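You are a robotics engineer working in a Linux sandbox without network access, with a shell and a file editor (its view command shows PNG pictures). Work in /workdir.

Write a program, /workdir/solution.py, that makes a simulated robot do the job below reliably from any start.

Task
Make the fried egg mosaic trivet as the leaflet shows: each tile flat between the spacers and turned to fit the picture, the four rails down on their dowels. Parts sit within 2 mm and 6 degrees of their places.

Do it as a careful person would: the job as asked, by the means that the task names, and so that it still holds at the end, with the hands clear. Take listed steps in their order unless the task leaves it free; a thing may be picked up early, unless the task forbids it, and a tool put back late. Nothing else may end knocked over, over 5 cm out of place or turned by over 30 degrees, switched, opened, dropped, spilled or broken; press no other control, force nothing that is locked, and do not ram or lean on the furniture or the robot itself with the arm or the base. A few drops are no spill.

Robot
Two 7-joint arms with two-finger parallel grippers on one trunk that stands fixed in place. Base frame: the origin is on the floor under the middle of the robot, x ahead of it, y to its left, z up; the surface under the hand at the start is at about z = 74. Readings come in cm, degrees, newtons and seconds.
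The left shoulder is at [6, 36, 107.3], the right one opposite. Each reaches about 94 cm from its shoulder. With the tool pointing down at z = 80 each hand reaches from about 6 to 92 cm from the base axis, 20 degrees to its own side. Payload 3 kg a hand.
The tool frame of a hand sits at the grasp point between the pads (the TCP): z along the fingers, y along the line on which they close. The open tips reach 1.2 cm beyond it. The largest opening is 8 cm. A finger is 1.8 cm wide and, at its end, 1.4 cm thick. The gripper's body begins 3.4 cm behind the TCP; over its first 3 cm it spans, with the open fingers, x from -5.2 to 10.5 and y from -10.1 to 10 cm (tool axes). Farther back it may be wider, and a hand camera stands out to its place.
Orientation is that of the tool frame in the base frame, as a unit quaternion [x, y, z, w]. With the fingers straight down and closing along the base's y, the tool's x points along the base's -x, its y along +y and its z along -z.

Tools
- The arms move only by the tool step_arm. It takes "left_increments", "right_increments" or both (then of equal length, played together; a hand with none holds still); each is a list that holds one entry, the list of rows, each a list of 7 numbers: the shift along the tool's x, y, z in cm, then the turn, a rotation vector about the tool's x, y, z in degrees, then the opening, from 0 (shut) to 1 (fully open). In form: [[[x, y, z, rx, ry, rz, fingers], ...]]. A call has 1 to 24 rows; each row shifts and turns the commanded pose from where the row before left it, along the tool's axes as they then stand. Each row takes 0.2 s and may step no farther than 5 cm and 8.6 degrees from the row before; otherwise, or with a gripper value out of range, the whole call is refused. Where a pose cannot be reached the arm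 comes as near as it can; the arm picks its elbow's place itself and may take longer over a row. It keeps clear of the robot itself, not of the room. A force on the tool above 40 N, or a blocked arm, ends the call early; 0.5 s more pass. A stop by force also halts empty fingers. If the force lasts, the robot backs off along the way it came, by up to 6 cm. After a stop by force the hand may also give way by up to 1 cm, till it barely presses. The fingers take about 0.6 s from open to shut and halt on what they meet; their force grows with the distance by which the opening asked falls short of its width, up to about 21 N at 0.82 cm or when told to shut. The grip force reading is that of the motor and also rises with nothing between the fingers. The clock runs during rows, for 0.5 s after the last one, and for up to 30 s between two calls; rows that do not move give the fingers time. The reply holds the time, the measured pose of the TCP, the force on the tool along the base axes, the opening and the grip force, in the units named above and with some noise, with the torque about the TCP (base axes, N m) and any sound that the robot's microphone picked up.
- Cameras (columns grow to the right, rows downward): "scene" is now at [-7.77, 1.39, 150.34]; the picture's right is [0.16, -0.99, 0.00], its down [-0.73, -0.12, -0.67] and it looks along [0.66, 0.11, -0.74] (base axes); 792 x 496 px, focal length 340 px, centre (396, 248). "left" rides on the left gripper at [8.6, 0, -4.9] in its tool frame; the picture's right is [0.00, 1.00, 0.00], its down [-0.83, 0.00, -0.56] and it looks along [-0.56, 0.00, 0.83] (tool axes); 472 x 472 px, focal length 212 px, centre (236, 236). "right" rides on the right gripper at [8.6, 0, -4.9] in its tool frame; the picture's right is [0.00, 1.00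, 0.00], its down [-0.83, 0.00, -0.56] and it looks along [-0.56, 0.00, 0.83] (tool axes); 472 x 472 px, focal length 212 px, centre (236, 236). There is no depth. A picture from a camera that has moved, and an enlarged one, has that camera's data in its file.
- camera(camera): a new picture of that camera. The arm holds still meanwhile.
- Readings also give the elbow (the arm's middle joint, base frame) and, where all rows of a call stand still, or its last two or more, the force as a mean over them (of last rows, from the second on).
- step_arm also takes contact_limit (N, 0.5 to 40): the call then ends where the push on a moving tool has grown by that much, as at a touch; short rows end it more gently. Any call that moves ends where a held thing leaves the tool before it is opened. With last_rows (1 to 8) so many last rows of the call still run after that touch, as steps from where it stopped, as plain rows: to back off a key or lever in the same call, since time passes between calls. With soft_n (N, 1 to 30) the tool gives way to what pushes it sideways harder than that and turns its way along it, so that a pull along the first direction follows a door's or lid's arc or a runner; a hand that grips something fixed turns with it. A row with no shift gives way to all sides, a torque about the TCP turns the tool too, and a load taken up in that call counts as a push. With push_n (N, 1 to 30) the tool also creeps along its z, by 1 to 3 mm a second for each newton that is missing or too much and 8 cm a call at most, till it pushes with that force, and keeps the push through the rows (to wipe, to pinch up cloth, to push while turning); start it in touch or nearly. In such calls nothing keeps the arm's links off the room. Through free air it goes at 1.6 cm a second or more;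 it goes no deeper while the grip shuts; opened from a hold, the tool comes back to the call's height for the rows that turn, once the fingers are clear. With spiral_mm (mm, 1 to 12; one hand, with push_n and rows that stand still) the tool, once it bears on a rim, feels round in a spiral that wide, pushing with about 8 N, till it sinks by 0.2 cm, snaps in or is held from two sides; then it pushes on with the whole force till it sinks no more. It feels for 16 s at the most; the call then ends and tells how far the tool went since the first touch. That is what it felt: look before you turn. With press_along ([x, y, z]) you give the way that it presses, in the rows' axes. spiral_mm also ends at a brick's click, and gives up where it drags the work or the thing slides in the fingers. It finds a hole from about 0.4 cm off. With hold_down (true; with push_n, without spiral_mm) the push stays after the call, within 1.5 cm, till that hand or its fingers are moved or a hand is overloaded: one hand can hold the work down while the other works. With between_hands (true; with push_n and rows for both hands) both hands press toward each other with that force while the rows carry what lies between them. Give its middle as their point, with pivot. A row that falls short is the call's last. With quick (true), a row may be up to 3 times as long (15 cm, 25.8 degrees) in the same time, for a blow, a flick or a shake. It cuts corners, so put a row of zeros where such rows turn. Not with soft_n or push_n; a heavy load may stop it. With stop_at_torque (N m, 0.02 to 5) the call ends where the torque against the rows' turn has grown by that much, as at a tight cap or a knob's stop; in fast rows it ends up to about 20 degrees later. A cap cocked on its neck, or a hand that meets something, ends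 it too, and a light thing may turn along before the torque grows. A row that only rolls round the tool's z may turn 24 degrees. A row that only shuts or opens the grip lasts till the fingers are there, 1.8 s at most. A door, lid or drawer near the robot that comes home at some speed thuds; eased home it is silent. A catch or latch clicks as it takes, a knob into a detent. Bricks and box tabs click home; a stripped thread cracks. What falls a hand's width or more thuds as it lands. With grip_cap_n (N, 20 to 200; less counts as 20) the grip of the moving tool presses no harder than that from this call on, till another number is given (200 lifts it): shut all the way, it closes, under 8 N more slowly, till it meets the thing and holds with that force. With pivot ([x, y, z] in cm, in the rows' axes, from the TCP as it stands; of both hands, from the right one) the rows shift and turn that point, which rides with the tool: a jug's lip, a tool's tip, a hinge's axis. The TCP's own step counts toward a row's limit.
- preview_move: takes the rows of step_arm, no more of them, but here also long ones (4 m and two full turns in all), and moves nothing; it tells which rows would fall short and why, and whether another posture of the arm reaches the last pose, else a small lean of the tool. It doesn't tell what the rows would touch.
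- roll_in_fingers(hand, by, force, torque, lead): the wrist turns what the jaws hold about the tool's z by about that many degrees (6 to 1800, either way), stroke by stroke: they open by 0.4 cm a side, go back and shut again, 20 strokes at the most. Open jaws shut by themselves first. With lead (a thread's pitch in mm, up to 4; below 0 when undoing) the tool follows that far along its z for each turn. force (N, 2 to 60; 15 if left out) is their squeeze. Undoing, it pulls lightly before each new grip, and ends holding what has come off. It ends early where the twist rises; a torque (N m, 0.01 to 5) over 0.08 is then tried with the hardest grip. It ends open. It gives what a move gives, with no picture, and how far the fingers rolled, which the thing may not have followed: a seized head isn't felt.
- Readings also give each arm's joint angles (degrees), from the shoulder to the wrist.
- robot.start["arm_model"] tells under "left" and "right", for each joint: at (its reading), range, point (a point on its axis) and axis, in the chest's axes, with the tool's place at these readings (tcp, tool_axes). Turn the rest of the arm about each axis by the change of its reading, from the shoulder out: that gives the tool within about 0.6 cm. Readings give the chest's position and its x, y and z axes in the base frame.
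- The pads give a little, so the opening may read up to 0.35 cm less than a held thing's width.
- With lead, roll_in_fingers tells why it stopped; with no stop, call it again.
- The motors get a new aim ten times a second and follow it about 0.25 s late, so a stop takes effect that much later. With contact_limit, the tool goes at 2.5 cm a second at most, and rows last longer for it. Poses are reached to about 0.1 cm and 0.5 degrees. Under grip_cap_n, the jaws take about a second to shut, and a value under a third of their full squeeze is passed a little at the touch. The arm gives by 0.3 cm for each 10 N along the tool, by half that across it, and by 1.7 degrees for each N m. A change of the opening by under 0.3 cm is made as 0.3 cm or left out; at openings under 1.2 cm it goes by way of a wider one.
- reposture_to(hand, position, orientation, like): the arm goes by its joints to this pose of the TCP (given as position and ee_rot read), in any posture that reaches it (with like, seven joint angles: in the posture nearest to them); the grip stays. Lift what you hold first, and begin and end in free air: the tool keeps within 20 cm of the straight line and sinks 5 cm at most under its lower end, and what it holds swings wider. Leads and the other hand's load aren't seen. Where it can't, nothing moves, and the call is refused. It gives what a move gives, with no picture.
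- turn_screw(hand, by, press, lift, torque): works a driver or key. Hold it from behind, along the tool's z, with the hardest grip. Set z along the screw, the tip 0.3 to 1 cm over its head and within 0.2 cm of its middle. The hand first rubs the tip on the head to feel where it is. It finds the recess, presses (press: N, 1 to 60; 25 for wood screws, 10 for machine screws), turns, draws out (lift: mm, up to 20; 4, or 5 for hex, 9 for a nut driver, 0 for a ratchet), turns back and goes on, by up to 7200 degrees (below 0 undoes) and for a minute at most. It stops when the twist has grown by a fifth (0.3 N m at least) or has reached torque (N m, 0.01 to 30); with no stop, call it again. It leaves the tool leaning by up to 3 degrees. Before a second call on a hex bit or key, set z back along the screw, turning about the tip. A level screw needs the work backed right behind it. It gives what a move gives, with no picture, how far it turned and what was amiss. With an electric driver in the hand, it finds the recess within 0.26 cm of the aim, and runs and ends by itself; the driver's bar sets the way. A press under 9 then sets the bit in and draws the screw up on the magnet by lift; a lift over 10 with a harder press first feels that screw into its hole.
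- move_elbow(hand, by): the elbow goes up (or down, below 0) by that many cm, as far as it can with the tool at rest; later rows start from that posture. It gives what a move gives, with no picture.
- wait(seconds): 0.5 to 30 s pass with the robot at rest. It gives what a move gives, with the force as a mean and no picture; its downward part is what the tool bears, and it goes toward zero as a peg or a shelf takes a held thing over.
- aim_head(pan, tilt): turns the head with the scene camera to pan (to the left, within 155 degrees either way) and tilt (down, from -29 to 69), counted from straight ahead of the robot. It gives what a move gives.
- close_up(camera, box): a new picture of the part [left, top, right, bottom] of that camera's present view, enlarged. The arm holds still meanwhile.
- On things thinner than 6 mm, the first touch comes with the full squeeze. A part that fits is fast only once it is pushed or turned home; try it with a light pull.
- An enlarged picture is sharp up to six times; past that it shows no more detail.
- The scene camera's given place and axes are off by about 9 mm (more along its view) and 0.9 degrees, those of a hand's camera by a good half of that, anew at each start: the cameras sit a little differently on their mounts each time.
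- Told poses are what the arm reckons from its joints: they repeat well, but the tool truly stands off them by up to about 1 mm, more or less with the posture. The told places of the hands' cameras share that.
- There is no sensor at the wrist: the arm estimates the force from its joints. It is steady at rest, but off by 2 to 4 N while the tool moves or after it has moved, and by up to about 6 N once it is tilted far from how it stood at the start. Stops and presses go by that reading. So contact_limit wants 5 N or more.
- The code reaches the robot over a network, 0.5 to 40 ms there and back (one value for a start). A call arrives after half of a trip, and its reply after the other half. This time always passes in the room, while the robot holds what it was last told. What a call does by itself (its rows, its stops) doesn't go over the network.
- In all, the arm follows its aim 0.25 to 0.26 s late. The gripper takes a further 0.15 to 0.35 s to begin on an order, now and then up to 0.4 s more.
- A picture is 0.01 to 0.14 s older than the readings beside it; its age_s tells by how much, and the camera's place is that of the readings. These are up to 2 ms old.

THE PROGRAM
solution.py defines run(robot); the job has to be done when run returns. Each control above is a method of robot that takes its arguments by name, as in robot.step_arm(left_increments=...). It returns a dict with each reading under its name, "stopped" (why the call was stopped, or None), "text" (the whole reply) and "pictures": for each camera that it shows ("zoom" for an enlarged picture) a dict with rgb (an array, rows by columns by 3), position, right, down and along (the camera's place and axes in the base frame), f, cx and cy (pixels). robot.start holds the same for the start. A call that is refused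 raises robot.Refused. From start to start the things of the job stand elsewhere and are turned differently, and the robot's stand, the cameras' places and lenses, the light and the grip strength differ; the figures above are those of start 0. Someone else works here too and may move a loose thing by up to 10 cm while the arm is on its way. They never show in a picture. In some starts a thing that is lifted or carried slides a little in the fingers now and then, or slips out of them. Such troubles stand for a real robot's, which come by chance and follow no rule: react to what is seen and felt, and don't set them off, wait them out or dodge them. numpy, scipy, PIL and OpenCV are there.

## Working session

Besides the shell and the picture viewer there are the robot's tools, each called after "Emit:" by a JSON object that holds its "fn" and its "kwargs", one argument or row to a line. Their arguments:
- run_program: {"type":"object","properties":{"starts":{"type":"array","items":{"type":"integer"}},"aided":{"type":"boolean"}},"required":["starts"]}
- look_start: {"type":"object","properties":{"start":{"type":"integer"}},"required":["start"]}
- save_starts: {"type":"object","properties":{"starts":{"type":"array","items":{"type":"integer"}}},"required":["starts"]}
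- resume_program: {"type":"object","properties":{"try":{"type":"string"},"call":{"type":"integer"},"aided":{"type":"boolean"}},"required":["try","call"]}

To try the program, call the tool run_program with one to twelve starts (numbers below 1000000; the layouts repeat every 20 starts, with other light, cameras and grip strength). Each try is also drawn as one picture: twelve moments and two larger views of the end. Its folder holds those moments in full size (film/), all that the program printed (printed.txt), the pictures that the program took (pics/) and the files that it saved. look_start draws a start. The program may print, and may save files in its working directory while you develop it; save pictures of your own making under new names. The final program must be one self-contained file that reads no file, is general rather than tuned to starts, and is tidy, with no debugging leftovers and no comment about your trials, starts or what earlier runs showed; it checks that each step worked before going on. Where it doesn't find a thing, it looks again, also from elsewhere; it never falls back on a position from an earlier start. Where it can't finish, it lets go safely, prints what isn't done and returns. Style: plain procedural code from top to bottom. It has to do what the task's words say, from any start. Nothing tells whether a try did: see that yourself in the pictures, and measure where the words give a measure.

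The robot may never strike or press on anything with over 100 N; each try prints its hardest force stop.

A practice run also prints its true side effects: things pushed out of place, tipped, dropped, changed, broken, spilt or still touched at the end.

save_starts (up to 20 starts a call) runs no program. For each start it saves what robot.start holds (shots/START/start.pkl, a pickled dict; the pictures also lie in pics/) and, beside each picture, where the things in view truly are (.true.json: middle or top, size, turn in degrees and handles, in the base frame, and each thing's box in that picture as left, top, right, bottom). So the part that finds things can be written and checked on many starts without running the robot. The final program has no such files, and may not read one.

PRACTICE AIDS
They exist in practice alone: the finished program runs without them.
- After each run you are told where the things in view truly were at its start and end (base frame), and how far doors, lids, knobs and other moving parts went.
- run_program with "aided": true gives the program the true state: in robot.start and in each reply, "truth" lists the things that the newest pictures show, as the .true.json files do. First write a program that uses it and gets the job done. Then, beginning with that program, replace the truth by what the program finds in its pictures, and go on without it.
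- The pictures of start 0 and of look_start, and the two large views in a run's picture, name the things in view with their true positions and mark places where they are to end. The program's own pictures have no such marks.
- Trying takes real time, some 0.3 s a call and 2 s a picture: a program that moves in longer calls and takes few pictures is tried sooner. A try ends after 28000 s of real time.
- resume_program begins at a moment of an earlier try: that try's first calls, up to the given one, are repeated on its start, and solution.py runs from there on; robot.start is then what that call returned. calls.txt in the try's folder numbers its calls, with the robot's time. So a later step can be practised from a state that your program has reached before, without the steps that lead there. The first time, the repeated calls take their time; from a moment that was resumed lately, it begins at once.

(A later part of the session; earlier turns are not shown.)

View /workdir/tmp/b.png

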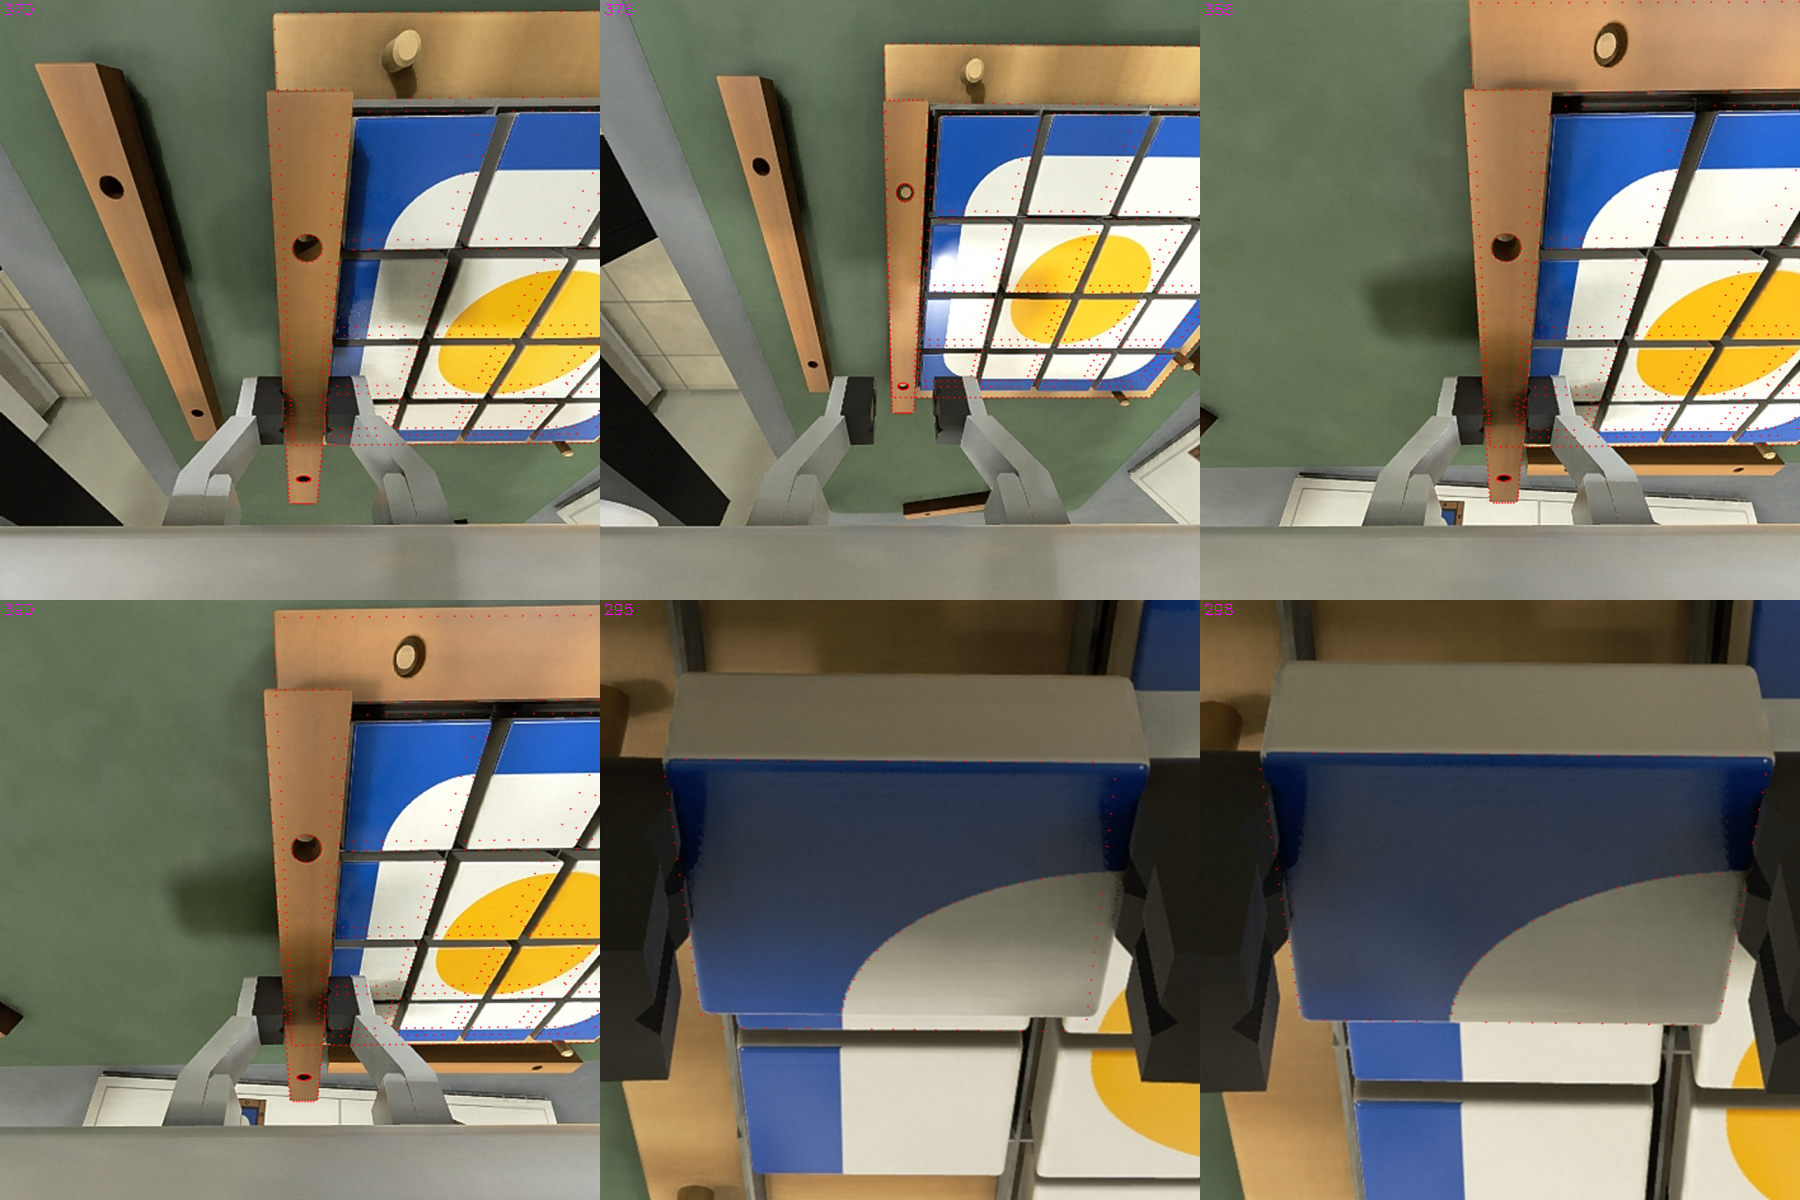

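```bash
cd /workdir && wc -l src/*.py hooks.py && cat src/a_head.py src/b_vision.py
```

```text
  292 src/a_head.py
  306 src/b_vision.py
  153 src/c_arms.py
  248 src/d_look.py
  147 src/e_plan.py
  214 src/f_work.py
   69 hooks.py
 1429 total
"""Build the fried egg mosaic trivet in the order of its leaflet.

Lengths are in cm, in the robot's axes, with heights counted from the top of the base's plate.
A pose is a 4 x 4 matrix. The frame of the base, of a tile and of a rail has its origin in the
middle of the top face, with z up; a rail's x runs along it.
"""
from itertools import product

import cv2
import numpy as np
from scipy.ndimage import gaussian_filter1d, maximum_filter
from scipy.optimize import least_squares
from scipy.spatial.transform import Rotation

# The kit.
PLATE_HALF = 9.77
PLATE_THICK = 1.0
MAT_Z = -1.2
TABLE_Z = -1.4
PITCH = 4.0
SPACER_PROFILE = np.array([[0.145, 0.0], [0.145, 0.18], [0.04, 0.35]])
RAIL_LINE = 9.03
RAIL_SHIFT = 0.8
DOWEL_APART = 12.0
DOWEL_RADIUS = 0.3
DOWEL_HEIGHT = 1.1
HOLE_RADIUS = 0.35
TILE = np.array([3.6, 3.6, 0.9])
RAIL = np.array([17.9, 1.5, 1.3])
SIZE = {"yolk": TILE, "edge": TILE, "corner": TILE, "rail": RAIL}
TILE_KINDS = ("yolk", "edge", "corner")
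TILE_ROUNDING = (0.008, 0.045)
ARC_RADIUS = {"yolk": 3.2, "corner": 2.3}
STRIPE_FROM = 0.5
LEAFLET_LEAN = np.radians(30.0)
LEAFLET_HALF = 24.0

# The robot.
HANDS = ("left", "right")
SIDE = {"left": 1.0, "right": -1.0}
SHOULDER = np.array([6.0, 36.0, 107.3])
WRIST_REACH = 71.9
WRIST_BEHIND_TCP = 20.7
WRIST_BESIDE_TCP = 8.8
ROLL_MIDDLE = -45.0
ROLL_HALF_RANGE = 164.0
TIP = 1.25
FINGER_HALF_WIDTH = 0.9
FINGER_THICK = 1.4
FULL_OPENING = 8.0
HAND_HULL = np.array([(x, y, z) for z in (-3.4, -7.0) for x, half in ((-5.2, 4), (-3.2, 10.1), (3.2, 10.1), (10.5, 2.5))
                      for y in (-half, half)])

# The way of working.
PLATE_Z_GUESS = 76.0
GRIP_DEPTH = {"yolk": 0.48, "edge": 0.48, "corner": 0.48, "rail": 0.7}
FINGER_GAP = 0.5
LOOK_HEIGHT = 5.0
CARRY_Z = 1.8
TOUCH_N = 6.0
PLAN_STEP = 0.2

# Mixes of red, green and blue that fall across an edge, from the named colour outward.
FALLS = {
    "white": (0.35, 0.0, 0.65),
    "yellow": (0.4, 0.4, -0.8),
    "blue": (-0.7, 0.0, 0.7),
    "wood": (1.2, -1.2, 0.0),
    "spacer": (-0.7, 0.0, 0.7),
    "hole": (-0.6, -0.4, 0.0),
    "any": (0.0, 0.0, 0.0),
}


# ---------------------------------------------------------------- poses

def pose_at(x=0.0, y=0.0, z=0.0, yaw=0.0):
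    """A level pose, turned by yaw degrees about the vertical."""
    c, s = np.cos(np.radians(yaw)), np.sin(np.radians(yaw))
    return np.array([[c, -s, 0, x], [s, c, 0, y], [0, 0, 1, z], [0, 0, 0, 1.0]])


def pose_of(shift, turn=(0.0, 0.0, 0.0)):
    """The pose with this shift and this rotation vector (degrees)."""
    pose = np.eye(4)
    pose[:3, :3] = cv2.Rodrigues(np.radians(np.asarray(turn, float)))[0]
    pose[:3, 3] = shift
    return pose


def six_of(pose):
    """Shift and rotation vector (degrees) of a pose."""
    return np.r_[pose[:3, 3], Rotation.from_matrix(pose[:3, :3]).as_rotvec(degrees=True)]


def inverse(pose):
    result = np.eye(4)
    result[:3, :3] = pose[:3, :3].T
    result[:3, 3] = -pose[:3, :3].T @ pose[:3, 3]
    return result


def apply(pose, points):
    return np.asarray(points, float) @ pose[:3, :3].T + pose[:3, 3]


def yaw_of(pose):
    return np.degrees(np.arctan2(pose[1, 0], pose[0, 0]))


def tilt_of(pose):
    return np.degrees(np.arccos(np.clip(abs(pose[2, 2]), 0, 1)))


def levelled(pose, z):
    return pose_at(pose[0, 3], pose[1, 3], z, yaw_of(pose))


def raised(pose, by):
    return pose_at(z=by) @ pose


def apart(a, b):
    """Horizontal distance between two poses."""
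    return float(np.hypot(*(a[:2, 3] - b[:2, 3])))


def wrap(angle, period=360.0):
    return (angle + period / 2) % period - period / 2


def grid_of(xs, ys, z=0.0):
    x, y = np.meshgrid(xs, ys, indexing="ij")
    return np.stack([x, y, np.full(x.shape, float(z))], -1)


POINTING_DOWN = pose_of((0, 0, 0), (0, 180, 0))


# ---------------------------------------------------------------- the kit's model

def leaflet_steps():
    """The slots of each step of the leaflet; the robot faces the base's near side."""
    def slot(name, kind, x, y, yaw, quarter):
        local = pose_at(yaw=90 * quarter) @ pose_at(x, y, SIZE[kind][2], yaw)
        return {"name": name, "kind": kind, "local": local, "filled": False, "tries": 0}

    sides = {"left": 0, "near": 1, "right": 2, "far": 3}
    corners = {"far left": 0, "near left": 1, "near right": 2, "far right": 3}
    inner, outer = PITCH / 2, 1.5 * PITCH

    def edges(*names):
        return [slot(f"{name} edge tile {n + 1}", "edge", x, outer, 0, sides[name])
                for name in names for n, x in enumerate((-inner, inner))]

    def rails(*names):
        return [slot(f"{name} rail", "rail", -RAIL_SHIFT, RAIL_LINE, 0, sides[name])
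                for name in names]

    return [
        [slot(f"{name} yolk tile", "yolk", inner, inner, 0, k) for name, k in corners.items()],
        edges("far", "left"),
        edges("near", "right"),
        [slot(f"{name} corner tile", "corner", outer, outer, 0, k) for name, k in corners.items()],
        rails("near", "right"),
        rails("far", "left"),
    ]


DOWELS = np.array([apply(pose_at(yaw=90 * k), (end * DOWEL_APART / 2 - RAIL_SHIFT, RAIL_LINE, 0))
                   for k in range(4) for end in (-1, 1)])


def paint_depth(kind, points):
    """How far points of a tile's face lie inside its coloured part (below 0: in the white)."""
    if kind == "edge":
        return points[..., 1] - STRIPE_FROM
    radius = np.hypot(points[..., 0] + TILE[0] / 2, points[..., 1] + TILE[1] / 2)
    return (ARC_RADIUS[kind] - radius) * (1 if kind == "yolk" else -1)


def paint_of(kind):
    return "yellow" if kind == "yolk" else "blue"


def edge_samples(points, outward, colours, weight=1.0):
    """Rows of: point, level direction across the edge, colour mix that falls that way, weight."""
    rows = np.empty((len(points), 10))
    rows[:, :3], rows[:, 3:6], rows[:, 9] = points, outward, weight
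    rows[:, 6:9] = FALLS[colours] if isinstance(colours, str) else [FALLS[c] for c in colours]
    return rows


def moved_samples(pose, rows, weight=1.0):
    return np.c_[apply(pose, rows[:, :3]), rows[:, 3:6] @ pose[:3, :3].T, rows[:, 6:9],
                 rows[:, 9] * weight]


def circle_samples(centre, radius, colour, angles, inward=False):
    across = np.c_[np.cos(angles), np.sin(angles), np.zeros(len(angles))]
    return edge_samples(np.asarray(centre) + radius * across, -across if inward else across, colour)


def tile_edges(kind):
    """The rim of a tile's face and the border of its paint."""
    half = TILE[0] / 2
    rim = grid_of([half - TILE_ROUNDING[0]], np.linspace(-1.6, 1.6, 17), -TILE_ROUNDING[1])[0]
    rows = []
    for k in range(4):
        turn = pose_at(yaw=90 * k)
        points = apply(turn, rim)
        points = points[np.abs(paint_depth(kind, points)) > 0.15]
        colours = np.where(paint_depth(kind, points) > 0, paint_of(kind), "white")
        rows.append(edge_samples(points, turn[:3, 0], colours))
    if kind == "edge":
        border = grid_of(np.linspace(-1.6, 1.6, 21), [STRIPE_FROM])[:, 0]
        rows.append(edge_samples(border, (0, -1, 0), "blue"))
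    else:
        rows.append(circle_samples((-half, -half, 0), ARC_RADIUS[kind], paint_of(kind),
                                   np.linspace(0.1, np.pi / 2 - 0.1, 21), kind == "corner"))
    return np.vstack(rows)


def rail_edges():
    """The rim of a rail's top face and its two holes."""
    rows = []
    for end in (-1, 1):
        side = grid_of(np.linspace(-8.6, 8.6, 36), [end * RAIL[1] / 2])[:, 0]
        rows.append(edge_samples(side, (0, end, 0), "any"))
        tip = grid_of([end * RAIL[0] / 2], np.linspace(-0.55, 0.55, 8))[0]
        rows.append(edge_samples(tip, (end, 0, 0), "any"))
        rows.append(circle_samples((end * DOWEL_APART / 2, 0, 0), HOLE_RADIUS, "hole",
                                   np.arange(16) * np.pi / 8))
    return np.vstack(rows)


PART_EDGES = {"rail": rail_edges(), **{kind: tile_edges(kind) for kind in TILE_KINDS}}


def base_edges(eye, spacers):
    """The outline of the plate and, if asked for, of the spacers, as seen from this point."""
    rows = []
    cells = np.concatenate([(k - 1.5) * PITCH + np.linspace(-1.3, 1.3, 6) for k in range(4)])
    for k in range(4):
        turn = pose_at(yaw=90 * k)
        ahead, _, height = apply(inverse(turn), eye)
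        faces_eye = ahead > PLATE_HALF
        outline = grid_of([PLATE_HALF], np.linspace(-9.5, 9.5, 48), -PLATE_THICK * faces_eye)[0]
        side = [edge_samples(outline, (1, 0, 0), "wood", 0.4 if faces_eye else 1.0)]
        for line in np.arange(-2, 3) * PITCH if spacers else ():
            slopes = (line + SPACER_PROFILE[:, 0] - ahead) / (height - SPACER_PROFILE[:, 1])
            out, z = SPACER_PROFILE[np.argmax(slopes)]
            side.append(edge_samples(grid_of([line + out], cells, z)[0], (1, 0, 0), "spacer"))
        rows.append(moved_samples(turn, np.vstack(side)))
    return np.vstack(rows)


def part_box(kind, pose, margin=0.0):
    """A box is its pose, its low corner and its high corner."""
    size = SIZE[kind]
    return pose, size * (-0.5, -0.5, -1) - margin, size * (0.5, 0.5, 0) + margin


def dowel_boxes(base):
    reach = DOWEL_RADIUS + 0.08
    return [(base, dowel - (reach, reach, 0), dowel + (reach, reach, DOWEL_HEIGHT + 0.05))
            for dowel in DOWELS]


def hand_boxes(tool, opening):
    """The gripper's body and the tip and shank of each finger."""
    boxes = [(tool, np.array([-5.2, -10.1, -12.0]), np.array([3.3, 10.1, -3.25]))]
    for side in (tool, tool @ pose_at(yaw=180)):
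        pad = opening / 2
        boxes.append((side, np.array([-1.0, pad - 0.03, -0.9]), np.array([1.0, pad + 1.55, TIP + 0.05])))
        boxes.append((side, np.array([-1.2, pad + 0.3, -3.4]), np.array([1.2, pad + 2.9, -0.3])))
    return boxes


def hidden(eye, points, boxes):
    """Which points have one of the boxes between them and the eye."""
    result = np.zeros(points.shape[:-1], bool)
    for pose, low, high in boxes:
        back = inverse(pose)
        start = apply(back, eye)
        ray = apply(back, points) - start
        ray[np.abs(ray) < 1e-9] = 1e-9
        a, b = (low - start) / ray, (high - start) / ray
        enter, leave = np.minimum(a, b).max(-1), np.maximum(a, b).min(-1)
        result |= (enter < leave) & (enter < 0.999) & (leave > 0)
    return result


# ---------------------------------------------------------------- pictures

def view_of(picture, plate_z, mount=np.eye(4), tint=(1.0, 1.0, 1.0), blockers=()):
    """A picture with its camera's corrected pose and with colours in which the mat is grey."""
    told = np.eye(4)
    axes = np.stack([picture["right"], picture["down"], picture["along"]], 1)
    told[:3, :3] = Rotation.from_matrix(axes).as_matrix()
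    told[:3, 3] = np.asarray(picture["position"]) - (0, 0, plate_z)
    rgb = cv2.GaussianBlur(picture["rgb"].astype(np.float32), (0, 0), 0.6) / np.float32(tint)
    return {"rgb": rgb, "told": told, "camera": told @ mount, "f": picture["f"],
            "centre": np.array([picture["cx"], picture["cy"]]), "blockers": list(blockers)}


def project(view, points):
    """Pixels and depths of points."""
    local = apply(inverse(view["camera"]), points)
    depth = np.maximum(local[..., 2], 1e-3)
    return view["centre"] + view["f"] * local[..., :2] / depth[..., None], depth


def in_sight(view, points, boxes=()):
    pixels, depth = project(view, points)
    size = np.array(view["rgb"].shape[1::-1])
    inside = (pixels > 3).all(-1) & (pixels < size - 3).all(-1) & (depth > 1)
    return inside & ~hidden(view["camera"][:3, 3], points, view["blockers"] + list(boxes))


def colours_at(view, pixels):
    """The colours at a two-dimensional array of pixels."""
    where = np.clip(pixels - 0.5, -9, 9999).astype(np.float32)
    return cv2.remap(view["rgb"], where, None, cv2.INTER_CUBIC, borderMode=cv2.BORDER_REPLICATE)


def chroma(rgb):
    """Logarithms of red and of blue against green."""
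    logs = np.log(np.maximum(rgb, 0) + 4)
    return logs[..., 0] - logs[..., 1], logs[..., 2] - logs[..., 1]


def mat_tint(picture):
    """The colour of the green mat in this camera, scaled to a green of 1; None if not in view."""
    view = view_of(picture, PLATE_Z_GUESS)
    points = grid_of(np.arange(30, 95, 0.7), np.arange(-45, 60, 0.7), MAT_Z)
    rgb = colours_at(view, project(view, points)[0])[in_sight(view, points)]
    red, blue = chroma(rgb)
    green = (red < -0.02) & (blue < -0.08) & (red + blue < -0.2) & (rgb[:, 1] > 40)
    if green.sum() < 300:
        return None
    green &= red < np.median(red[green]) + 0.05
    return np.median(rgb[green] / rgb[green][:, 1:2], 0)


def ramp(value, none, full):
    return np.clip((value - none) / (full - none), 0, 1)


def colour_classes(rgb):
    """How much each colour looks like each material, from 0 to 1, whatever its brightness."""
    red, blue = chroma(rgb)
    lit = ramp(rgb.max(-1), 25, 45)
    bluish = ramp(blue - red, 0.22, 0.45)
    return {
        "mat": ramp(red, 0.11, 0.06) * ramp(blue, 0.15, 0.09),
        "white": ramp(red, -0.06, 0.02) * ramp(blue, -0.08, 0.04) * ramp(red + blue, 0.08, 0.18)
        * ramp(red, 0.4, 0.3) * (1 - bluish) * lit,
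        "blue": bluish * ramp(blue, 0.25, 0.4) * lit,
        "yellow": ramp(blue, -0.3, -0.6) * ramp(red, -0.02, 0.06) * ramp(rgb[..., 1], 50, 80),
        "wood": ramp(red, 0.1, 0.2) * ramp(red - blue, 0.2, 0.35) * ramp(blue, -0.95, -0.7) * lit,
    }


def plan_view(view, centre, half, z, step):
    """The picture laid onto a level plane around centre, with a map for each material."""
    points = grid_of(centre[0] + np.arange(-half[0], half[0], step),
                     centre[1] + np.arange(-half[1], half[1], step), z)
    rgb = colours_at(view, project(view, points)[0])
    seen = in_sight(view, points)
    maps = {name: (value * seen).astype(np.float32) for name, value in colour_classes(rgb).items()}
    light = np.maximum(rgb[..., 1], 1)
    mat_mean = (light * maps["mat"]).sum() / max(maps["mat"].sum(), 1) or 100.0
    mat_light = ((cv2.GaussianBlur(light * maps["mat"], (0, 0), 2.0 / step) + 0.02 * mat_mean)
                 / (cv2.GaussianBlur(maps["mat"], (0, 0), 2.0 / step) + 0.02))
    return {**maps, "points": points, "seen": seen, "light": light, "step": step,
            "over_mat": light / mat_light}


def stencil(step, reach, yaw):
    """A square of points around the origin, in the axes of a thing turned by yaw."""
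    span = np.arange(-round(reach / step), round(reach / step) + 1) * step
    return apply(pose_at(yaw=-yaw), grid_of(span, span))


def outside_by(points, half):
    """How far points lie outside a rectangle with these half sides."""
    return (np.abs(points[..., :2]) - half).max(-1)


def correlate(image, weights):
    return cv2.filter2D(np.float32(image), -1, np.float32(weights), borderType=cv2.BORDER_CONSTANT)


def mean_under(image, mask):
    return correlate(image, mask / mask.sum())


def peaks(score, least, spacing):
    """Indices of the local maxima of a map that are at least spacing apart, the best first."""
    found = []
    tops = np.argwhere((score >= least) & (score == maximum_filter(score, 5)))
    for top in sorted(map(tuple, tops), key=lambda index: -score[index]):
        if all(np.hypot(top[0] - i, top[1] - j) >= spacing for i, j in found):
            found.append(top)
    return found


# ---------------------------------------------------------------- fitting models to edges

def find_edges(view, rows, reach):
    """For each sample: the pixel of the strongest edge within reach, its normal, its contrast."""
    points, outward = rows[:, :3], rows[:, 3:6]
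    pixels, depth = project(view, points)
    along = project(view, points + 0.01 * np.cross((0, 0, 1), outward))[0] - pixels
    along /= np.linalg.norm(along, axis=1, keepdims=True) + 1e-12
    normal = along[:, ::-1] * (1, -1)
    normal *= np.sign(((project(view, points + 0.01 * outward)[0] - pixels) * normal).sum(1))[:, None]
    step = np.maximum(reach * view["f"] / depth, 2.0) / 16
    line = pixels[:, None] + (step[:, None] * np.arange(-22, 23))[..., None] * normal[:, None]
    profile = np.mean([colours_at(view, line + k * along[:, None]) for k in (-1, 0, 1)], 0)
    slope = gaussian_filter1d(profile, 2.0, axis=1, order=1)[:, 6:-6]
    mix = rows[:, 6:9]
    fall = np.where(mix.any(1)[:, None], -np.einsum("nsc,nc->ns", slope, mix),
                    np.linalg.norm(slope, axis=2) * 0.6)
    best = np.argmax(fall * (1 - 0.4 * np.linspace(-1, 1, 33) ** 2), 1)
    index = np.clip(best, 1, 31)
    before, top, after = (fall[np.arange(len(rows)), index + k] for k in (-1, 0, 1))
    shift = np.clip(0.5 * (before - after) / np.minimum(before - 2 * top + after, -1e-6), -1, 1)
    contrast = top * np.hypot(5.0, 2.5 / step) * (best == index)
    return pixels + ((index - 16 + shift) * step)[:, None] * normal, normal, contrast


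def fit_model(views, guess, edges_for, spread, reaches, boxes_for=lambda pose: ()):
    """The pose at which a model's edges lie on those of the pictures, and the share that does.

    edges_for(eye, reach) gives the model's samples. spread tells how far the guess may be off,
    in cm and degrees along the model's axes. The search narrows through the reaches.
    """
    def pose_with(change):
        return guess @ pose_of(change[:3], change[3:])

    def misses(change, matches):
        pose = pose_with(change)
        return np.concatenate([((project(view, apply(pose, points))[0] - pixels) * normals).sum(1) / noise
                               for view, points, pixels, normals, noise in matches])

    change, prior, share = np.zeros(6), np.diag(1 / np.square(spread)), 0.0
    for reach in reaches:
        pose, matches, weights, expected = pose_with(change), [], [], 0.0
        for view in views:
            rows = edges_for(apply(inverse(pose), view["camera"][:3, 3]), reach)
            rows = rows[in_sight(view, apply(pose, rows[:, :3]), boxes_for(pose))]
            if len(rows) < 8:
                continue
            pixels, normals, contrast = find_edges(view, moved_samples(pose, rows), reach)
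            noise = 0.4 + 0.015 * view["f"] / project(view, apply(pose, rows[:, :3]))[1]
            matches.append((view, rows[:, :3], pixels, normals, noise))
            weights.append(rows[:, 9] * ramp(contrast, 6, 20))
            expected += rows[:, 9].sum()
        if not matches:
            return guess, 0.0
        weights = np.concatenate(weights)
        for scale in np.geomspace(max(1.0, 12 * reach), max(1.0, 3 * reach), 4):
            miss = misses(change, matches)
            slopes = np.stack([(misses(change + 1e-3 * axis, matches) - miss) / 1e-3
                               for axis in np.eye(6)], 1)
            weighted = slopes.T * weights / (1 + (miss / scale) ** 2) ** 2
            change -= np.linalg.solve(weighted @ slopes + prior, weighted @ miss + prior @ change)
        share = (weights * (np.abs(misses(change, matches)) < 1.5)).sum() / expected
    return pose_with(change), share


def fit_part(views, kind, guess, spread, reaches, tool=None):
    """Fit a part; if the tool holds it, the edges under the pads are left out."""
    rows = PART_EDGES[kind]
    if tool is not None:
        along, across, _ = np.abs(apply(inverse(tool) @ guess, rows[:, :3])).T
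        rows = rows[(along > FINGER_HALF_WIDTH + 0.3) | (across < SIZE[kind][1] / 2 - 0.3)]
    plain = rows.copy()
    plain[(rows[:, 6:9] == FALLS["white"]).all(1), 6:9] = FALLS["any"]
    return fit_model(views, guess, lambda eye, reach: rows if reach > 0.25 else plain, spread, reaches)


def fit_base(view, guess, filled, spread, reaches, boxes=()):
    """Fit the base, helped by the parts in its filled slots, which have some play."""
    def edges_for(eye, reach):
        rows = [base_edges(eye, reach < 0.6)]
        if reach < 0.3:
            rows += [moved_samples(slot["local"], PART_EDGES[slot["kind"]], 0.1) for slot in filled]
        return np.vstack(rows)

    def boxes_for(base):
        parts = [part_box(slot["kind"], base @ slot["local"], -0.04) for slot in filled]
        return parts + dowel_boxes(base) + list(boxes)

    return fit_model([view], guess, edges_for, spread, reaches, boxes_for)


def face_match(view, kind, pose, boxes=()):
    """How well the picture shows the colours of this part's top face, from 0 to 1."""
    if kind == "rail":
        points = grid_of(np.r_[-8:-6.9:0.5, -5:5.1:0.5, 7:8.1:0.5], (-0.4, 0, 0.4))
        regions = {"wood": np.ones(points.shape[:2], bool)}
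    else:
        points = grid_of(*[np.linspace(-1.55, 1.55, 14)] * 2)
        depth = paint_depth(kind, points)
        regions = {paint_of(kind): depth > 0.12, "white": depth < -0.12}
    points = apply(pose, points)
    seen = in_sight(view, points, boxes)
    classes = colour_classes(colours_at(view, project(view, points)[0]))
    if any((region & seen).sum() < 0.3 * region.sum() for region in regions.values()):
        return 0.0
    return float(np.mean([classes[name][region & seen].mean() for name, region in regions.items()]))


# ---------------------------------------------------------------- finding things

def spot_bases(view, centre, half):
    """Rough poses of wooden square rims with no mat inside them, the likeliest first."""
    plan = plan_view(view, centre, half, 0.0, 0.3)
    scores = []
    for yaw in range(-45, 45, 3):
        out = outside_by(stencil(0.3, 17, yaw), PLATE_HALF)
        rim, ring = (out < 0) & (out > -1.5), (out > 0.3) & (out < 2.2)
        rim_seen, ring_seen = (np.maximum(mean_under(plan["seen"], m), 0.6) for m in (rim, ring))
        scores.append(mean_under(plan["wood"], rim) / rim_seen
                      * mean_under(plan["seen"] - plan["wood"], ring) / ring_seen
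                      * ramp(mean_under(plan["mat"], out < 0), 0.4, 0.0))
    turn = np.argmax(scores, 0) * 3 - 45
    return [pose_at(*plan["points"][top], turn[top]) for top in peaks(np.max(scores, 0), 0.3, 5)[:3]]


def part_template(kind, yaw):
    """Weights for the maps of a plan view that score a part of this kind and turn."""
    points = stencil(PLAN_STEP, SIZE[kind][0] / 2 + 1.5, yaw)
    out = outside_by(points, SIZE[kind][:2] / 2)
    if kind == "rail":
        ring = (out > 0.2) & (out < 1.4)
        return {"bar": (out < 0) / (out < 0).sum() - 0.7 * ring / ring.sum()}
    ring, painted = (out > 0.1) & (out < 0.45), paint_depth(kind, points) > 0
    regions = {"glaze": (out < 0) & ~painted, paint_of(kind): (out < 0) & painted}
    return {name: 0.5 * region / region.sum() - 0.3 * ring / ring.sum() for name, region in regions.items()}


TEMPLATES = {kind: {yaw: part_template(kind, yaw) for yaw in (range(0, 180, 4) if kind == "rail" else range(0, 360, 8))}
             for kind in SIZE}


def spot_parts(plan, kind, least):
    """Rough poses of parts of this kind whose top faces lie in the plane of the plan view."""
    maps = {**plan, "glaze": plan["white"] * ramp(plan["over_mat"], 1.2, 1.55),
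            "bar": plan["wood"] * (0.6 + 0.4 * ramp(plan["over_mat"], 0.6, 1.0))}
    scores = [sum(correlate(maps[name], weights) for name, weights in template.items())
              for template in TEMPLATES[kind].values()]
    turn = np.array(list(TEMPLATES[kind]))[np.argmax(scores, 0)]
    return [pose_at(*plan["points"][top], turn[top]) for top in peaks(np.max(scores, 0), least, 0.9 / PLAN_STEP)]


def spot_leaflet(views, base):
    """The pose of the leaflet's foot, with x toward its back, or None."""
    rises = []
    for view in views:
        plan = plan_view(view, base[:2, 3] + (23, 0), (13, 36), TABLE_Z, 0.25)
        usable = plan["seen"] & (cv2.GaussianBlur(plan["white"], (0, 0), 1) > 0.4)
        light = np.log(plan["light"])
        rise = np.zeros(light.shape)
        rise[2:-2] = (light[4:] - light[:-4]) * (usable[4:] & usable[:-4])
        rises.append(rise.clip(-0.4, 0.4))
    rise, points = np.max(rises, 0), plan["points"]
    best = (0.0, None)
    for yaw in np.arange(-20, 20.1, 1.0):
        local = stencil(0.25, 21, yaw)
        line = (np.abs(local[..., 0]) < 0.25) & (np.abs(local[..., 1]) < 20)
        score = mean_under(rise, line)
        top = np.unravel_index(np.argmax(score), score.shape)
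        if score[top] > best[0]:
            best = (score[top], pose_at(*points[top], yaw))
    return best[1] if best[0] > 0.1 else None


def solve_mount(sightings, base):
    """The camera's offset from its told pose, and the base's pose, that fit all sightings.

    A sighting is the told pose of the camera and the base's pose in the true camera's axes.
    """
    def unpack(values):
        return pose_of(values[:3], values[3:6]), base @ pose_at(*values[6:8], yaw=values[8])

    def misses(values):
        offset, pose = unpack(values)
        errors = [six_of(inverse(pose) @ told @ offset @ seen) / (0.06, 0.06, 0.003 * told[2, 3], 0.2, 0.2, 0.2)
                  for told, seen in sightings]
        return np.concatenate(errors + [values[:6] / 2.0])

    solution = least_squares(misses, np.zeros(9), loss="soft_l1", f_scale=2.0)
    return *unpack(solution.x), float(np.sqrt(np.mean(solution.fun[:-6] ** 2)))
```

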